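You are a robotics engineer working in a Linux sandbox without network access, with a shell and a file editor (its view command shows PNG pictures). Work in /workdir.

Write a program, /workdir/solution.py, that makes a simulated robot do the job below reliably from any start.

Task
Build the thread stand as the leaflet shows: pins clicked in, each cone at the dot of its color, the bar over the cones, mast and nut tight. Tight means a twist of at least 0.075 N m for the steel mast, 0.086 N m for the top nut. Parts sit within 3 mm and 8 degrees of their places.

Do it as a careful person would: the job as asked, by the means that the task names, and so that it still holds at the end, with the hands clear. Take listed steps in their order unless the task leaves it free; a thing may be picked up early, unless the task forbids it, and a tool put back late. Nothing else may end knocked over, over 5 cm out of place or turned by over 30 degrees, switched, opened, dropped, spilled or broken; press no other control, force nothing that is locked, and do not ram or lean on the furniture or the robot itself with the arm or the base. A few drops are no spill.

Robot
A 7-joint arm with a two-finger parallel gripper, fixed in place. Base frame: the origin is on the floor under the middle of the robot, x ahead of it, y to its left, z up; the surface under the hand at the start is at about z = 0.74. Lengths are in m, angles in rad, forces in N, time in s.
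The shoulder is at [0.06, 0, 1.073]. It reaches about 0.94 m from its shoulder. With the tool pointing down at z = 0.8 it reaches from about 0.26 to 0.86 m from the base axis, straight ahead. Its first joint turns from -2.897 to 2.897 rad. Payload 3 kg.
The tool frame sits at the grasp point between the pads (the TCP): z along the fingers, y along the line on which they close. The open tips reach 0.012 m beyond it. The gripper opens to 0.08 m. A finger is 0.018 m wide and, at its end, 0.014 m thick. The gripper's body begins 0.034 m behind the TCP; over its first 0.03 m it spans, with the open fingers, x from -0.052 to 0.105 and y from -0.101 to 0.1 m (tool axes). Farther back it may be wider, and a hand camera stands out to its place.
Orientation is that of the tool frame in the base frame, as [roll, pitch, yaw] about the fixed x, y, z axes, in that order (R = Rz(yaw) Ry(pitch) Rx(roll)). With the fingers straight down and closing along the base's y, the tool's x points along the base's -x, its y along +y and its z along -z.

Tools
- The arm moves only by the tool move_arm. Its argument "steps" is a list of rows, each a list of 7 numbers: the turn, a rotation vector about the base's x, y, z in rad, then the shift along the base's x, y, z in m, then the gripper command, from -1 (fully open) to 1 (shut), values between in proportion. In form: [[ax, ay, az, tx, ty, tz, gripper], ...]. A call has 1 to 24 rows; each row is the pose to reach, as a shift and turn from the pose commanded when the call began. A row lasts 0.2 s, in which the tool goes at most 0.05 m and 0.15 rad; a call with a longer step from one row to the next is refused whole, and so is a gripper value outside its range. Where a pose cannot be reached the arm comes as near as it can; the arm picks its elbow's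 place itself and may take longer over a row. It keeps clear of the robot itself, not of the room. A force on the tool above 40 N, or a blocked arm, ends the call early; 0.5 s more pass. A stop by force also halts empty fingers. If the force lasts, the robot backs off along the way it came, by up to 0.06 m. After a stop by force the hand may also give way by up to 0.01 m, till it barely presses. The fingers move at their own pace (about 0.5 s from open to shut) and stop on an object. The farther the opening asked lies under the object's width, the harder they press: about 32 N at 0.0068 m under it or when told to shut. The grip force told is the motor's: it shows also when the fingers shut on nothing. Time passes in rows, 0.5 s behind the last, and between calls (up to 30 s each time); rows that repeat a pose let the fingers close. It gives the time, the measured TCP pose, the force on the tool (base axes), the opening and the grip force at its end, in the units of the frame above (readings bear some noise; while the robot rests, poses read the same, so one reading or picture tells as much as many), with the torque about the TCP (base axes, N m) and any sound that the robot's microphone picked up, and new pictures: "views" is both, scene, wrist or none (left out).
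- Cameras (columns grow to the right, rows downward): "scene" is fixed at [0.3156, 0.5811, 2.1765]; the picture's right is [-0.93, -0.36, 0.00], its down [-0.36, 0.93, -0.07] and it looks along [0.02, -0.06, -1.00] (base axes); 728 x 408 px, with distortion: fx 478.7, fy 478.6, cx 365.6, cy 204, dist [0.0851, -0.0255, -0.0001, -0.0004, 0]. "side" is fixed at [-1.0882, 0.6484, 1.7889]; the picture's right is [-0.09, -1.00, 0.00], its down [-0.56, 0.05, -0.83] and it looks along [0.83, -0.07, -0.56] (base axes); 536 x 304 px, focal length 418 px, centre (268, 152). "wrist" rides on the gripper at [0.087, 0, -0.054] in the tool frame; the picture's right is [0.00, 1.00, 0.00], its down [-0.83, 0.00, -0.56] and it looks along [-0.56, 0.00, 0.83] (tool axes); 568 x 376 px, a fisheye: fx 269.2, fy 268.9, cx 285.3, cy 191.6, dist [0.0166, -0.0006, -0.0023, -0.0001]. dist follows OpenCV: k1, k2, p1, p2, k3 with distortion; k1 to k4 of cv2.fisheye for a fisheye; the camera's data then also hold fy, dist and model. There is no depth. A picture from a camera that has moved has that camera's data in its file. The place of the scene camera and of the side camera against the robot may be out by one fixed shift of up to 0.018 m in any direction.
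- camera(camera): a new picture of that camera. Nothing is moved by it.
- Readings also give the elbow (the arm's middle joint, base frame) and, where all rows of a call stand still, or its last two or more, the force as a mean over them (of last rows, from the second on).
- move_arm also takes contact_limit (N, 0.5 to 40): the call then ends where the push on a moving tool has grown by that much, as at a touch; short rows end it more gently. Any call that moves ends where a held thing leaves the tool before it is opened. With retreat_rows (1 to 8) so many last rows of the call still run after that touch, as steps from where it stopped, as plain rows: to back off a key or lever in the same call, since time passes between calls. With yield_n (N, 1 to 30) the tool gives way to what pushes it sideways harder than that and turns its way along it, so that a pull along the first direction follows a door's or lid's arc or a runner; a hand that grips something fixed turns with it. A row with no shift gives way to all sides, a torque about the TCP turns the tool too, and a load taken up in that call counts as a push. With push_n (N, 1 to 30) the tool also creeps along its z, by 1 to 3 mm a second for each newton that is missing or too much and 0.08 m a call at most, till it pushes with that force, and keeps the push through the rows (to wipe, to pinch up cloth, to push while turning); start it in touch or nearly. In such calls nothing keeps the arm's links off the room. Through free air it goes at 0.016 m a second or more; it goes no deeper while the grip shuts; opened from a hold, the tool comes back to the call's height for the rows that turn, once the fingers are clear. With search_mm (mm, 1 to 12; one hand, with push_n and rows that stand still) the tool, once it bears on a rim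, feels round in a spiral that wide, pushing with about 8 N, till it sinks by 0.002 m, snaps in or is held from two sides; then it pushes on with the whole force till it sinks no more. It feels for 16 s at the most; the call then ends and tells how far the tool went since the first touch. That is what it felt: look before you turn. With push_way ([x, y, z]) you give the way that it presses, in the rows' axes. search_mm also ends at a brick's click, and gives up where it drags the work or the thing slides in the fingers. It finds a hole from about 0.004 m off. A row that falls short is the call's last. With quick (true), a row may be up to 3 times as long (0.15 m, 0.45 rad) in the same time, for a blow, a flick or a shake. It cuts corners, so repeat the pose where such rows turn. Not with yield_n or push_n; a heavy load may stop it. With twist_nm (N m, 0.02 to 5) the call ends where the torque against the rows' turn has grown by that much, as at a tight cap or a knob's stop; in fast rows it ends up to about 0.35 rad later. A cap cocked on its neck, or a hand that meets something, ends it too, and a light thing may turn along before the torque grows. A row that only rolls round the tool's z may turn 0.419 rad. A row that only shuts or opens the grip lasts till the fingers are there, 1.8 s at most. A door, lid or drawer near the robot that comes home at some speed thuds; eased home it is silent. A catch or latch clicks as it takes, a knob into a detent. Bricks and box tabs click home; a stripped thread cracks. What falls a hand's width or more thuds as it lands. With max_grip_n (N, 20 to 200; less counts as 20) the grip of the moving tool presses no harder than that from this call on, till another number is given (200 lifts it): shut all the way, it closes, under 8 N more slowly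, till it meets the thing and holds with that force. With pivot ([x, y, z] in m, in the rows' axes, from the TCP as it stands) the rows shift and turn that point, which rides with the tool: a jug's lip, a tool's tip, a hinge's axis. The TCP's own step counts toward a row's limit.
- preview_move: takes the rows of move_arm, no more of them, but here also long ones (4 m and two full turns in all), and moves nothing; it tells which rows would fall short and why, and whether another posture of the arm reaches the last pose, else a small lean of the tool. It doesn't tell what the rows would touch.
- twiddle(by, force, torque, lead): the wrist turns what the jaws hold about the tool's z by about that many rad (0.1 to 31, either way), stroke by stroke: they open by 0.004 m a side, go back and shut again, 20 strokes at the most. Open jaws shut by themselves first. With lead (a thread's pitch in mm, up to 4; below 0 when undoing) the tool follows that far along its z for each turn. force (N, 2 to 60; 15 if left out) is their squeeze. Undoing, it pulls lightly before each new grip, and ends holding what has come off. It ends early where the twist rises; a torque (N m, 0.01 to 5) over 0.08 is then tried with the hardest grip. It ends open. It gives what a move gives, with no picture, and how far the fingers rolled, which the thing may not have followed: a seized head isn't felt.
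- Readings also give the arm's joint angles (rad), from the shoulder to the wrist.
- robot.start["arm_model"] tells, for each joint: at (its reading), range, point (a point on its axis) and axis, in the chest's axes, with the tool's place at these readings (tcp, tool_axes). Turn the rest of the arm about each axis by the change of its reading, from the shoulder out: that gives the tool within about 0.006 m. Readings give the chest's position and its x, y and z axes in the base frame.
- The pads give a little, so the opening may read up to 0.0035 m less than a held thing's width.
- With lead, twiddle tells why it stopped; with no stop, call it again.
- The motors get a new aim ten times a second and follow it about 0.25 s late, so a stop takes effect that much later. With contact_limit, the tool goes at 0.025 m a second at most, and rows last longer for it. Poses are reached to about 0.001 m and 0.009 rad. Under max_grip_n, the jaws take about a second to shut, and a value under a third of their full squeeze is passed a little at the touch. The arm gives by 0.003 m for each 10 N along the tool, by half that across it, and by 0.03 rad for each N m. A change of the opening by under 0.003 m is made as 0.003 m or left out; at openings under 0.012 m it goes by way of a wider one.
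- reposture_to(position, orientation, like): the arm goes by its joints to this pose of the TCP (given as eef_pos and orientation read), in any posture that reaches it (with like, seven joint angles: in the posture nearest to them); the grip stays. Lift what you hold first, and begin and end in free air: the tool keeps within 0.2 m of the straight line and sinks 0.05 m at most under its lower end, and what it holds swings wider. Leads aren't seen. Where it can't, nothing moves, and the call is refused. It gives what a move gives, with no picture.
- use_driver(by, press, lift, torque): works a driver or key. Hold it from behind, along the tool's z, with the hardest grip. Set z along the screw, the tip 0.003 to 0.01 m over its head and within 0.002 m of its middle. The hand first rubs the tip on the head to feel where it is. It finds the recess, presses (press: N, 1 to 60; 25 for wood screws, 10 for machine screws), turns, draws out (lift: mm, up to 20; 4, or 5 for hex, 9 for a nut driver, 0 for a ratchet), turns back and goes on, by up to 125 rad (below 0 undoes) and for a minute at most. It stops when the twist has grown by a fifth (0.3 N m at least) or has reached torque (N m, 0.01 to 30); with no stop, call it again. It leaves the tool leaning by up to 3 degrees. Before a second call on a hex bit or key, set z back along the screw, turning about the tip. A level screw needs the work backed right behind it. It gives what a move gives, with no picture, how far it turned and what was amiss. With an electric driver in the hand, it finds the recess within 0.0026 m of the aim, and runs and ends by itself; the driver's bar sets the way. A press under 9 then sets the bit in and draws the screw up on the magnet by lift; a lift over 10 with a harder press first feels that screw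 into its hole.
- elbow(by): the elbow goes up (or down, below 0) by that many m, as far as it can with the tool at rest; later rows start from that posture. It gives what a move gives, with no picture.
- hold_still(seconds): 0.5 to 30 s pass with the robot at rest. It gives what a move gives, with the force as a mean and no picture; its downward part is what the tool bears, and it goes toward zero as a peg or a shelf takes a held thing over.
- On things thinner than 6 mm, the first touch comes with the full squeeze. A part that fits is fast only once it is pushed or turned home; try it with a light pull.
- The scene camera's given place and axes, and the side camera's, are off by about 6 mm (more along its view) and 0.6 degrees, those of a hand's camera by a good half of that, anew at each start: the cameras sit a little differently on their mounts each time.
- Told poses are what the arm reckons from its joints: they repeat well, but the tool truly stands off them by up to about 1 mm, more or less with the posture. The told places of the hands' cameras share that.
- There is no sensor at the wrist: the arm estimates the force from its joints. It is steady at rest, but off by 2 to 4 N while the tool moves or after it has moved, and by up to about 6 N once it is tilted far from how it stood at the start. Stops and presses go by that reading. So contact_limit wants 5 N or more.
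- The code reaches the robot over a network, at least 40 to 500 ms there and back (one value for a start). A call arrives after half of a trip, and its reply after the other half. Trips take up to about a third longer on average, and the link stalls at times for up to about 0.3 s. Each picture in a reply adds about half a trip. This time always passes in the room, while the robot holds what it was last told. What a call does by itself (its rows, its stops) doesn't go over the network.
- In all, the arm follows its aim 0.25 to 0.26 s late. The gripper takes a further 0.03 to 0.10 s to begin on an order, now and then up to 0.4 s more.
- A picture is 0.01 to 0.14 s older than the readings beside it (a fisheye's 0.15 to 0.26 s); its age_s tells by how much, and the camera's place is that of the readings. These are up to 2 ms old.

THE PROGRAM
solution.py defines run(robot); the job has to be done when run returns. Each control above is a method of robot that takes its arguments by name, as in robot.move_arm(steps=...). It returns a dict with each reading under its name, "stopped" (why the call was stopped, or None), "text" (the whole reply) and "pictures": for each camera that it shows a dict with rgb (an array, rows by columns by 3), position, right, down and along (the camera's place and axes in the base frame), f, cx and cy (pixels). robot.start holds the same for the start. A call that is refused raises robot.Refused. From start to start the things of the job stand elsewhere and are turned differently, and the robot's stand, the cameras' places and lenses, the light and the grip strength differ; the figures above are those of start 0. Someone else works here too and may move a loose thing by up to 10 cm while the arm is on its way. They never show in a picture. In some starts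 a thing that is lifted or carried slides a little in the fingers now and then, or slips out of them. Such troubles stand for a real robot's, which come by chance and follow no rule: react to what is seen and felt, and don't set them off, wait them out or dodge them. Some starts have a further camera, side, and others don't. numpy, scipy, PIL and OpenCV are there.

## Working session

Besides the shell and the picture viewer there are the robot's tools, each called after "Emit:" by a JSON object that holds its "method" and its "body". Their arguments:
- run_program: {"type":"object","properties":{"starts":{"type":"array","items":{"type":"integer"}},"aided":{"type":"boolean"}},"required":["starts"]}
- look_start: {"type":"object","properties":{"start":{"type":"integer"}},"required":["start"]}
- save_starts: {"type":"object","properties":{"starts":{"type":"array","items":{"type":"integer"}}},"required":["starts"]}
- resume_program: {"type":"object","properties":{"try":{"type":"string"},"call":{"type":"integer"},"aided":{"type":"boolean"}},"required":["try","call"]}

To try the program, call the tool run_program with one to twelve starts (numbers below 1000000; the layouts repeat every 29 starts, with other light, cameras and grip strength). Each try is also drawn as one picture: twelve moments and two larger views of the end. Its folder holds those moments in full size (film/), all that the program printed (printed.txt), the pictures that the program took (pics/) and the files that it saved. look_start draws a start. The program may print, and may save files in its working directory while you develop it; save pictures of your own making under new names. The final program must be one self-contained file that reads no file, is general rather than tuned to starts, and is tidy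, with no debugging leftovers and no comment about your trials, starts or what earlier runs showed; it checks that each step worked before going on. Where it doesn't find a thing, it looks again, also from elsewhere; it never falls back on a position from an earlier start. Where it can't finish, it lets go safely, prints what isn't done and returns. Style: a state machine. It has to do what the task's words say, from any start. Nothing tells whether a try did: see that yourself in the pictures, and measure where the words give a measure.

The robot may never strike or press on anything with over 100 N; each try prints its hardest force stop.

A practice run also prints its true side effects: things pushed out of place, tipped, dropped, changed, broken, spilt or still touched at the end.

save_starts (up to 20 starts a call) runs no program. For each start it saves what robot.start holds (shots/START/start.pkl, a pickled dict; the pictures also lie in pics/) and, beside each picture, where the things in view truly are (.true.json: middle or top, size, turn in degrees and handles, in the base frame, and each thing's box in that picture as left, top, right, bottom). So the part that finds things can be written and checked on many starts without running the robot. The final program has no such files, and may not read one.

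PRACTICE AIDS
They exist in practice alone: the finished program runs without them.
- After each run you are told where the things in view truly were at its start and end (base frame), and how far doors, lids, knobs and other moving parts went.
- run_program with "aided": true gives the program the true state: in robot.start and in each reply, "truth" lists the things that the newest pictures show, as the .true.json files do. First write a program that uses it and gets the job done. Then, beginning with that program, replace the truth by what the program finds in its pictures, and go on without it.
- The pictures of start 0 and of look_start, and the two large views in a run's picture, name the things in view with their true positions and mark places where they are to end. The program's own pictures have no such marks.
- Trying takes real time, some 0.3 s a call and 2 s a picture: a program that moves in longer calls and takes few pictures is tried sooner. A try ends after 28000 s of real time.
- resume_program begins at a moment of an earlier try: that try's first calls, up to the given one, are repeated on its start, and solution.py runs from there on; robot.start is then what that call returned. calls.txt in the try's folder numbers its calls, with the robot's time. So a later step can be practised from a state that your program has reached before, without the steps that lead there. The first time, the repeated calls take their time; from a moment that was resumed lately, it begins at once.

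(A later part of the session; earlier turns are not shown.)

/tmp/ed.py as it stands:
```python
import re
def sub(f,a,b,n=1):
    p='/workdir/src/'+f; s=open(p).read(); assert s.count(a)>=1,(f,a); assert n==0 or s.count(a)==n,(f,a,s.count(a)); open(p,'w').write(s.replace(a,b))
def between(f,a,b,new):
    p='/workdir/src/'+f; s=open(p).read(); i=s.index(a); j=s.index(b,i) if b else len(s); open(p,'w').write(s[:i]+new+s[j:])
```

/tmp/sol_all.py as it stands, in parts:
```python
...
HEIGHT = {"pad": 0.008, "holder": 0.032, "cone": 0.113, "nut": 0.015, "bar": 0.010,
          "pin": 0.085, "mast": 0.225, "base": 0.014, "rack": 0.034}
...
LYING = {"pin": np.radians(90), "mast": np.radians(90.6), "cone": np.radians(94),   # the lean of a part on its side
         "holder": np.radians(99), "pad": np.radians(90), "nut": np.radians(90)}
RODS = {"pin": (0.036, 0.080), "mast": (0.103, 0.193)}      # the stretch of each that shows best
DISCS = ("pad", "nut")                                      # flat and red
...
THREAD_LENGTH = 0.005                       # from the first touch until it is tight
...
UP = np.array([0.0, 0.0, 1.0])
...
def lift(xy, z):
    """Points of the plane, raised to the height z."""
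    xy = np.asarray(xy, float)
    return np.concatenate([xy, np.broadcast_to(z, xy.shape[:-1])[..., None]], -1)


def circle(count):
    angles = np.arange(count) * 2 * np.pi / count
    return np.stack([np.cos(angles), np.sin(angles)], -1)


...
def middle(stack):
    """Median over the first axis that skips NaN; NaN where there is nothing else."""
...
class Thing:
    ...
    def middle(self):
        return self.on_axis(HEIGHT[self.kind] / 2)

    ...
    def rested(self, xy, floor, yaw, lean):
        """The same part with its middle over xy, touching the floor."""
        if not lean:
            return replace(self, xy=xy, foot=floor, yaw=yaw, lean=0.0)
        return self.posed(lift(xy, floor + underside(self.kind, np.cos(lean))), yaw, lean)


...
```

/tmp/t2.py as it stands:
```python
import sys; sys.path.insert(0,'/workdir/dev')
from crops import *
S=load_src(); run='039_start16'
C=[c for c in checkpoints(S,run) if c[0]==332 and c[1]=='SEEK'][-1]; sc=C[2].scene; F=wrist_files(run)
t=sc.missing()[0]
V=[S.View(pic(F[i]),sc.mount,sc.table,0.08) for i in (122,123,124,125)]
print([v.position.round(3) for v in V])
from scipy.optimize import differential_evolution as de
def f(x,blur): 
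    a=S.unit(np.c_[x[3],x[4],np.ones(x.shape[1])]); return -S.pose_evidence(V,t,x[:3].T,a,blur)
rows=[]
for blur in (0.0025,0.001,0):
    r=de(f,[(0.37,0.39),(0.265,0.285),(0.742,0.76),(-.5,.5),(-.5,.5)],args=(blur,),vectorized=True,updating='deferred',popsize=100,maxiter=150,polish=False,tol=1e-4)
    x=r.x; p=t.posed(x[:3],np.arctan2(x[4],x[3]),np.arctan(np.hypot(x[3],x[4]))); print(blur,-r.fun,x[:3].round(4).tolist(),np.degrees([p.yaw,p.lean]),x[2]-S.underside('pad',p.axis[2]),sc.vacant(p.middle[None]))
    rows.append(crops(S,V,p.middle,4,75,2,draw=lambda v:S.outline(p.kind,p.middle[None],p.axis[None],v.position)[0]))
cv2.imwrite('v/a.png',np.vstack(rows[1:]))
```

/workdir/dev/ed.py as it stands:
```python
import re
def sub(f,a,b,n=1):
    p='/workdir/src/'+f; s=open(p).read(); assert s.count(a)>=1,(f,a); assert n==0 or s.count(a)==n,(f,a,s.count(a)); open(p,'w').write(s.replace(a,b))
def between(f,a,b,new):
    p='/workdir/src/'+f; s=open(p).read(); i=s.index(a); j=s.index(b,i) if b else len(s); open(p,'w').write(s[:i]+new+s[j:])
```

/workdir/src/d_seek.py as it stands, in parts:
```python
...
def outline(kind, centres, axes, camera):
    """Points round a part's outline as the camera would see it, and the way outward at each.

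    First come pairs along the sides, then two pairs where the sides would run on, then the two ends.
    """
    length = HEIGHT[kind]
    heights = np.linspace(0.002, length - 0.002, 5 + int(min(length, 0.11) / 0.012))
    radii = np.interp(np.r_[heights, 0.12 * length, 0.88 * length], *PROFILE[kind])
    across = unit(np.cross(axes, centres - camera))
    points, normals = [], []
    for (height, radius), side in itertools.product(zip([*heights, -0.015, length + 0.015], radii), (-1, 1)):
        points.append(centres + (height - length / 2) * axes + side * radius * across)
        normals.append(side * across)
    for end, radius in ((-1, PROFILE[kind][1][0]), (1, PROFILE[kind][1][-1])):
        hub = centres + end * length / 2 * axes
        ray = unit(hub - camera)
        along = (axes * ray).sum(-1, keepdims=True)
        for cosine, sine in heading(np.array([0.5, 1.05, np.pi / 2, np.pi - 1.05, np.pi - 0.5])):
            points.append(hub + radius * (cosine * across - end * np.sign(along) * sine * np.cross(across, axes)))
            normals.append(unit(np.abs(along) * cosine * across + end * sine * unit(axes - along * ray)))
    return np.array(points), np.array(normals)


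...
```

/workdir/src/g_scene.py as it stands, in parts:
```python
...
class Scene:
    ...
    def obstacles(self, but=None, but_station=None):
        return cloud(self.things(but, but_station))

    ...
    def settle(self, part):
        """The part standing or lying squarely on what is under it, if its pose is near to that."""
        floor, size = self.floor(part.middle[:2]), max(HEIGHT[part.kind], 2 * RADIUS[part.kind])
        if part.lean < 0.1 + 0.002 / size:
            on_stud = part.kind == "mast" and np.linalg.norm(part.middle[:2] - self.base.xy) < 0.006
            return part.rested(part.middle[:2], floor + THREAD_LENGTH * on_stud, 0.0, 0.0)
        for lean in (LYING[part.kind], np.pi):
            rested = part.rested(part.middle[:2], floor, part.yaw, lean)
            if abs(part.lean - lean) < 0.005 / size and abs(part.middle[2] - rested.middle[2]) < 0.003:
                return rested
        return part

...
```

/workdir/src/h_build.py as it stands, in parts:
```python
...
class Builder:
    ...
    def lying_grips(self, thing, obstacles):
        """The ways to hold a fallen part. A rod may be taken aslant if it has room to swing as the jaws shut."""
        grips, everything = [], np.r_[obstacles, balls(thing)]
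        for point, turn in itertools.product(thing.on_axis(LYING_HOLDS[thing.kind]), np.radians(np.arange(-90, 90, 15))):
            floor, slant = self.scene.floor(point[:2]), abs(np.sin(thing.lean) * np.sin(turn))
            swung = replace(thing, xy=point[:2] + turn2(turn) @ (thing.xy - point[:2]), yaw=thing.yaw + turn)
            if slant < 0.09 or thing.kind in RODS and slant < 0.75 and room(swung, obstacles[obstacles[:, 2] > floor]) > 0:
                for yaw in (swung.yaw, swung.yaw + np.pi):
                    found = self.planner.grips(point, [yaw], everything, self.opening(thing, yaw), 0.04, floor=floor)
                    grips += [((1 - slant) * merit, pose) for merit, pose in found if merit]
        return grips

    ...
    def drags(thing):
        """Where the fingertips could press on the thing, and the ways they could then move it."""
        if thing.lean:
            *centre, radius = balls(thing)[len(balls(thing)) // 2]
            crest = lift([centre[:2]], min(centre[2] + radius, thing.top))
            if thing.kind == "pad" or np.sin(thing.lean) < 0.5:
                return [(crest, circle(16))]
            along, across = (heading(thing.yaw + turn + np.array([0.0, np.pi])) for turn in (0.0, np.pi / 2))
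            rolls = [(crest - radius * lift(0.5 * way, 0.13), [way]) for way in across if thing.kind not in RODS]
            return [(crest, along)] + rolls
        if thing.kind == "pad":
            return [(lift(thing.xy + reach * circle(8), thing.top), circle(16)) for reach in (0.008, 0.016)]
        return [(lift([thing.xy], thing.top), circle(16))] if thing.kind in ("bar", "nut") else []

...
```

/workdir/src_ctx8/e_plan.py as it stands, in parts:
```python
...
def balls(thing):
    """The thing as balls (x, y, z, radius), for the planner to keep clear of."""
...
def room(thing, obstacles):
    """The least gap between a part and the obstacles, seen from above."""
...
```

View /workdir/v/a.png

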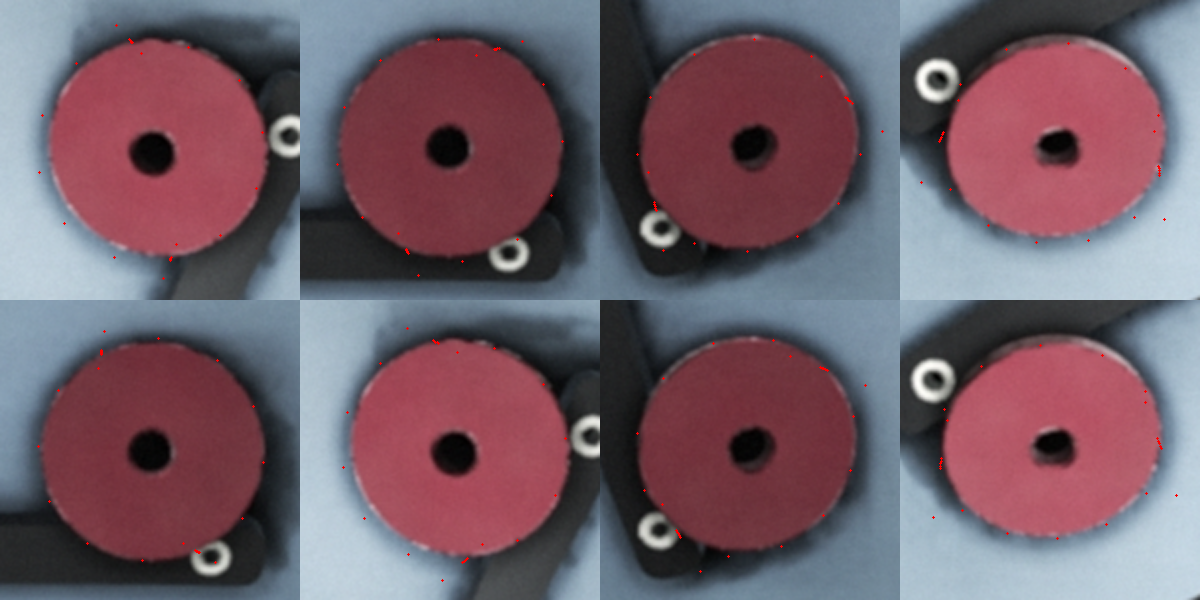

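```bash
cd /workdir && cat > /tmp/e13.py <<'E'
import sys; sys.path.insert(0,'/workdir/dev')
from ed import *
sub('d_seek.py','heights = np.linspace(0.002, length - 0.002, 5 + int(min(length, 0.11) / 0.012))','heights = np.linspace(0.002, length - 0.002, 2 if kind in DISCS else 5 + int(min(length, 0.11) / 0.012))')
E
python3 /tmp/e13.py; sed -i 's/^for blur in (0.0025,0.001,0):/for blur,R in ((0,0.027),(0,0.0265),(0,0.026),(0,0.025)):\n    S.PROFILE["pad"]=((0,0.008),(R,R))/' /tmp/t2.py; sed -i 's/rows\[1:\]/rows[::2]/' /tmp/t2.py; python3 /tmp/t2.py; grep -h -A8 '"felt pad"' shots/0/pics/*scene.true.json | head -c 600
```

```text
[array([0.35, 0.29, 0.88]), array([0.35, 0.25, 0.88]), array([0.39, 0.24, 0.88]), array([0.42, 0.28, 0.88])]
0 0.5200806374727076 [0.3762, 0.2731, 0.7545] [-155.39   22.29] 0.7405552746224483 [ True]
0 0.4755508361672731 [0.3766, 0.2731, 0.7552] [-150.16   20.45] 0.7421739242190452 [ True]
0 0.41148945142358173 [0.378, 0.2718, 0.7567] [-76.4   24.91] 0.7421610098577711 [ True]
0 0.3613002351595715 [0.3784, 0.2706, 0.76] [-63.85  28.91] 0.7444072069658508 [ True]
{"time_s": 0.0, "things": [{"name": "thread stand base", "centre": [0.347, 0.417, 0.754], "size": [0.33, 0.104, 0.028], "yaw": -45.0, "tilt": 0, "foot_top_z": [0.74, 0.768], "box": [340, 123, 414, 235]}, {"name": "felt pad", "centre": [-0.074, 0.639, 0.744], "size": [0.054, 0.054, 0.008], "yaw": -48.0, "tilt": 0, "foot_top_z": [0.74, 0.748], "box": [473, 291, 493, 310]}, {"name": "cone holder", "centre": [0.05, 0.542, 0.756], "size": [0.032, 0.032, 0.032], "yaw": 140.0, "tilt": 0, "foot_top_z": [0.74, 0.772], "box": [449, 248, 460, 259]}, {"name": "yellow thread cone", "centre": [0.559, 0.147,
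```

View /workdir/v/a.png

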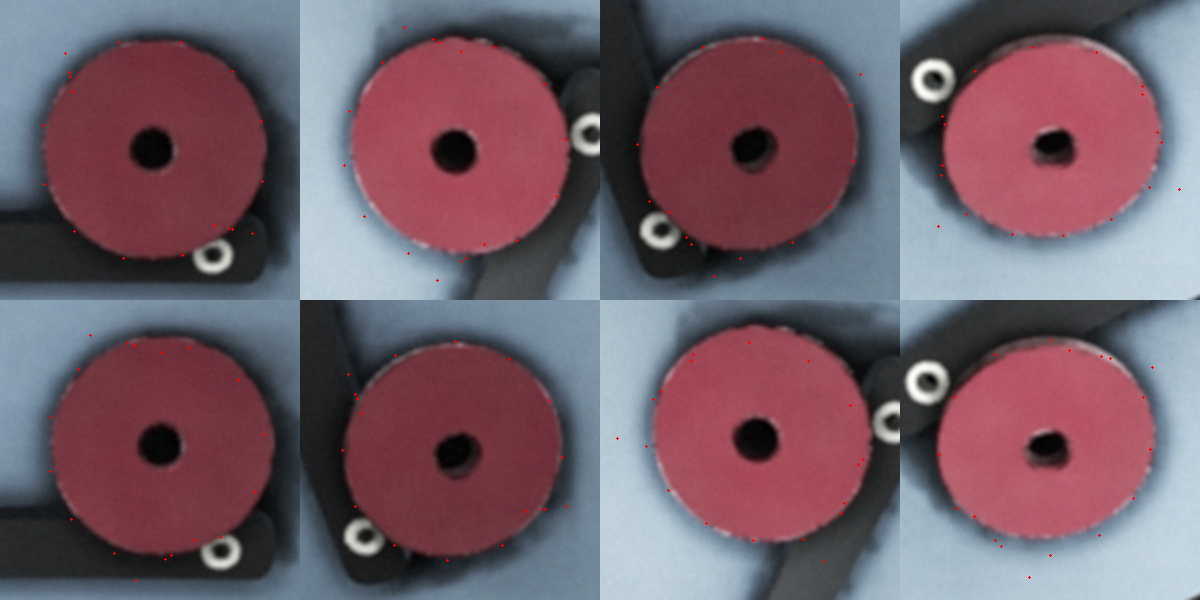

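```bash
cd /workdir && cat > /tmp/e14.py <<'E'
import sys; sys.path.insert(0,'/workdir/dev')
from ed import *
sub('d_seek.py','''            points.append(hub + radius * (cosine * across - end * np.sign(along) * sine * np.cross(across, axes)))
''','''            spoke = cosine * across - end * np.sign(along) * sine * np.cross(across, axes)
            # From nearly straight above, a disc's near rim hides the far one.
            hidden = (kind in DISCS) & (end * along > 0) & (((camera - hub) * spoke).sum(-1, keepdims=True) < radius)
            points.append(hub + radius * spoke - hidden * end * length * axes)
''')
E
python3 /tmp/e14.py; sed -i 's/((0,0.027),(0,0.0265),(0,0.026),(0,0.025))/((0,0.027),(0,0.0275),(0.001,0.027),(0,0.028))/' /tmp/t2.py;  python3 /tmp/t2.py
```

```text
[array([0.35, 0.29, 0.88]), array([0.35, 0.25, 0.88]), array([0.39, 0.24, 0.88]), array([0.42, 0.28, 0.88])]
0 0.5342295633066122 [0.3762, 0.2739, 0.7536] [-174.45   17.63] 0.7416089456119603 [ True]
0 0.5535540467059812 [0.3761, 0.2737, 0.7529] [-172.41   16.81] 0.7411506634724432 [ True]
0.001 0.5778940982256837 [0.3762, 0.2733, 0.7537] [-172.62   17.03] 0.741980663737521 [ True]
0 0.5549950354591938 [0.3769, 0.2734, 0.75] [-122.63   18.8 ] 0.7372218091767292 [ True]
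```

View /workdir/v/a.png

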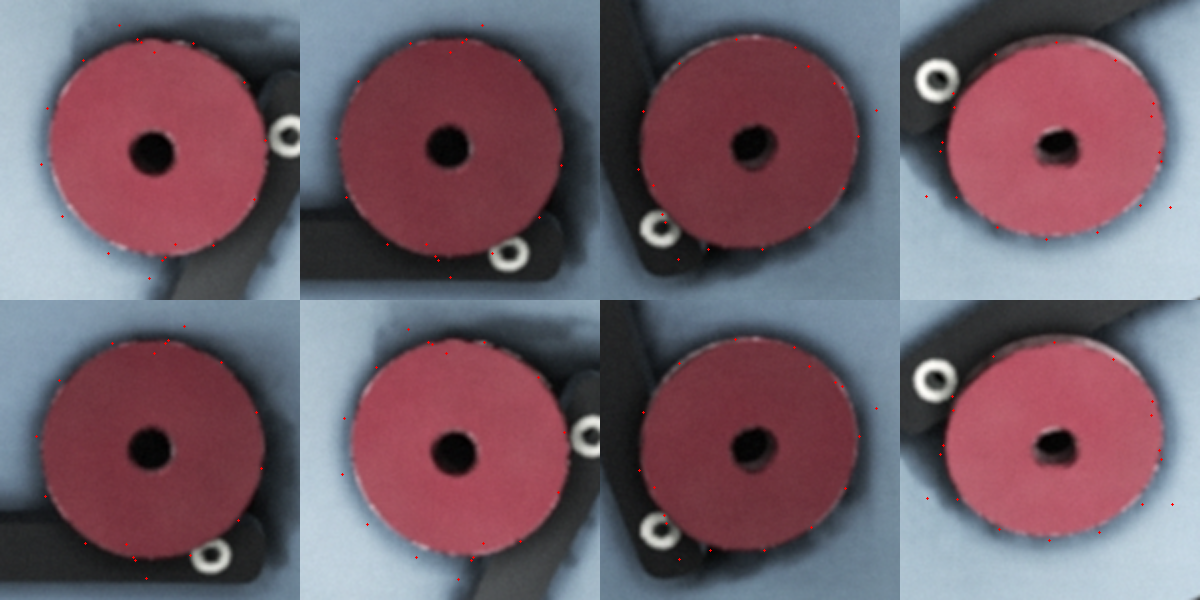

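```bash
cd /workdir && cat > /tmp/e15.py <<'E'
import sys; sys.path.insert(0,'/workdir/dev')
from ed import *
between('g_scene.py','''        if part.lean < 0.1 + 0.002 / size:''','''        for lean in (LYING''','''        on_stud = part.kind == "mast" and np.linalg.norm(part.middle[:2] - self.base.xy) < 0.006
        upright = part.rested(part.middle[:2], floor + THREAD_LENGTH * on_stud, 0.0, 0.0)
        if part.lean < 0.1 + 0.002 / size and (part.kind != "pad" or part.foot < floor + 0.004):
            return upright
''')
sub('h_build.py','''            if slant < 0.09 or thing.kind in RODS and slant < 0.75 and room(swung, obstacles[obstacles[:, 2] > floor]) > 0:
''','''            may_swing = thing.kind in RODS and room(swung, obstacles[obstacles[:, 2] > floor]) > 0
            if slant < (0.75 if may_swing else 0.3 if thing.kind == "pad" else 0.09):
''')
sub('h_build.py','''            *centre, radius = balls(thing)[len(balls(thing)) // 2]
            crest = lift([centre[:2]], min(centre[2] + radius, thing.top))
            if thing.kind == "pad" or np.sin(thing.lean) < 0.5:
                return [(crest, circle(16))]
''','''            if np.sin(thing.lean) < 0.7:
                return [([thing.middle + HEIGHT[thing.kind] / 2 * UP], circle(16))] * (thing.kind in DISCS)
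            *centre, radius = balls(thing)[len(balls(thing)) // 2]
            crest = lift([centre[:2]], min(centre[2] + radius, thing.top))
''')
E
python3 /tmp/e15.py; dev/build.sh; grep -n "def balls" -A32 src/e_plan.py | grep -n -A4 "thing.lean"; time python3 dev/reseek.py 036_start13 036_start5:0:1 038_start5 039_start13 039_start14 039_start15 039_start16:0 2>&1 | cut -c1-170
```

```text
2556 solution.py
22:30-    if thing.lean:
23-31-        inset = min(0.7 * RADIUS[kind], HEIGHT[kind] / 2)
24-32-        heights = np.arange(inset, HEIGHT[kind] - inset + 0.002, 0.004)
25-33-        return np.c_[thing.on_axis(heights), np.interp(heights, *PROFILE[kind])]
26-34-    if kind in RODS:
036_start13 83
  seek holder [((0.45), [0.857, 0.022, 0.755]), ((0.36), [0.853, 0.033, 0.758]), ((0.31), [0.86, 0.029, 0.757])]
  refit 0.4351 ([0.856, 0.0226, 0.7535], ([-176.64,  100.38]))
036_start5 120
  seek pin [((0.61), [0.198, 0.509, 0.748]), ((0.61), [0.197, 0.51, 0.745]), ((0.52), [0.198, 0.503, 0.764])]
  refit 0.5642 ([0.1975, 0.5109, 0.7444], ([152.22,  92.17]))
036_start5 536
  seek cone [((0.63), [0.915, 0.165, 0.762]), ((0.44), [0.912, 0.163, 0.764]), ((0.44), [0.905, 0.173, 0.777])]
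   no close views of [0.915, 0.165, 0.762]
038_start5 750
  seek cone [((0.65), [0.698, 0.201, 0.761]), ((0.44), [0.693, 0.203, 0.761]), ((0.43), [0.687, 0.198, 0.778])]
  refit 0.5116 ([0.6972, 0.2006, 0.7617], ([ 5.57, 94.19]))
039_start14 172
  seek pin [((0.63), [0.519, 0.395, 0.746]), ((0.63), [0.519, 0.395, 0.746]), ((0.41), [0.517, 0.381, 0.761])]
  refit 0.5888 ([0.5183, 0.3952, 0.7434], ([-68.15,  88.73]))
039_start14 222
  seek pin [((0.64), [0.107, 0.666, 0.746]), ((0.63), [0.106, 0.666, 0.746]), ((0.46), [0.108, 0.654, 0.762])]
  refit 0.5696 ([0.1067, 0.6663, 0.7449], ([149.97,  89.91]))
   no close views of [0.333, 0.685, 0.776]
039_start15 479
  seek cone [((0.51), [0.466, 0.179, 0.763]), ((0.45), [0.47, 0.186, 0.782]), ((0.38), [0.461, 0.177, 0.762])]
  refit 0.4889 ([0.4657, 0.1805, 0.7628], ([ 7.9 , 92.82]))
  refit 0.4848 ([0.4658, 0.1803, 0.7633], ([ 8.47, 93.54]))
039_start15 534
  seek cone [((0.4), [0.651, -0.08, 0.766]), ((0.28), [0.644, -0.072, 0.783]), ((0.25), [0.637, -0.077, 0.763])]
  refit 0.4926 ([0.651, -0.0817, 0.7627], ([-29.76,  94.29]))
039_start16 332
  seek pad [((0.68), [0.378, 0.274, 0.752]), ((0.68), [0.378, 0.273, 0.752]), ((0.48), [0.367, 0.277, 0.768])]
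  refit 0.5228 ([0.3773, 0.2736, 0.7518], ([-110.28,   14.47]))
real	5m28.541s
user	5m42.462s
sys	0m6.016s
```

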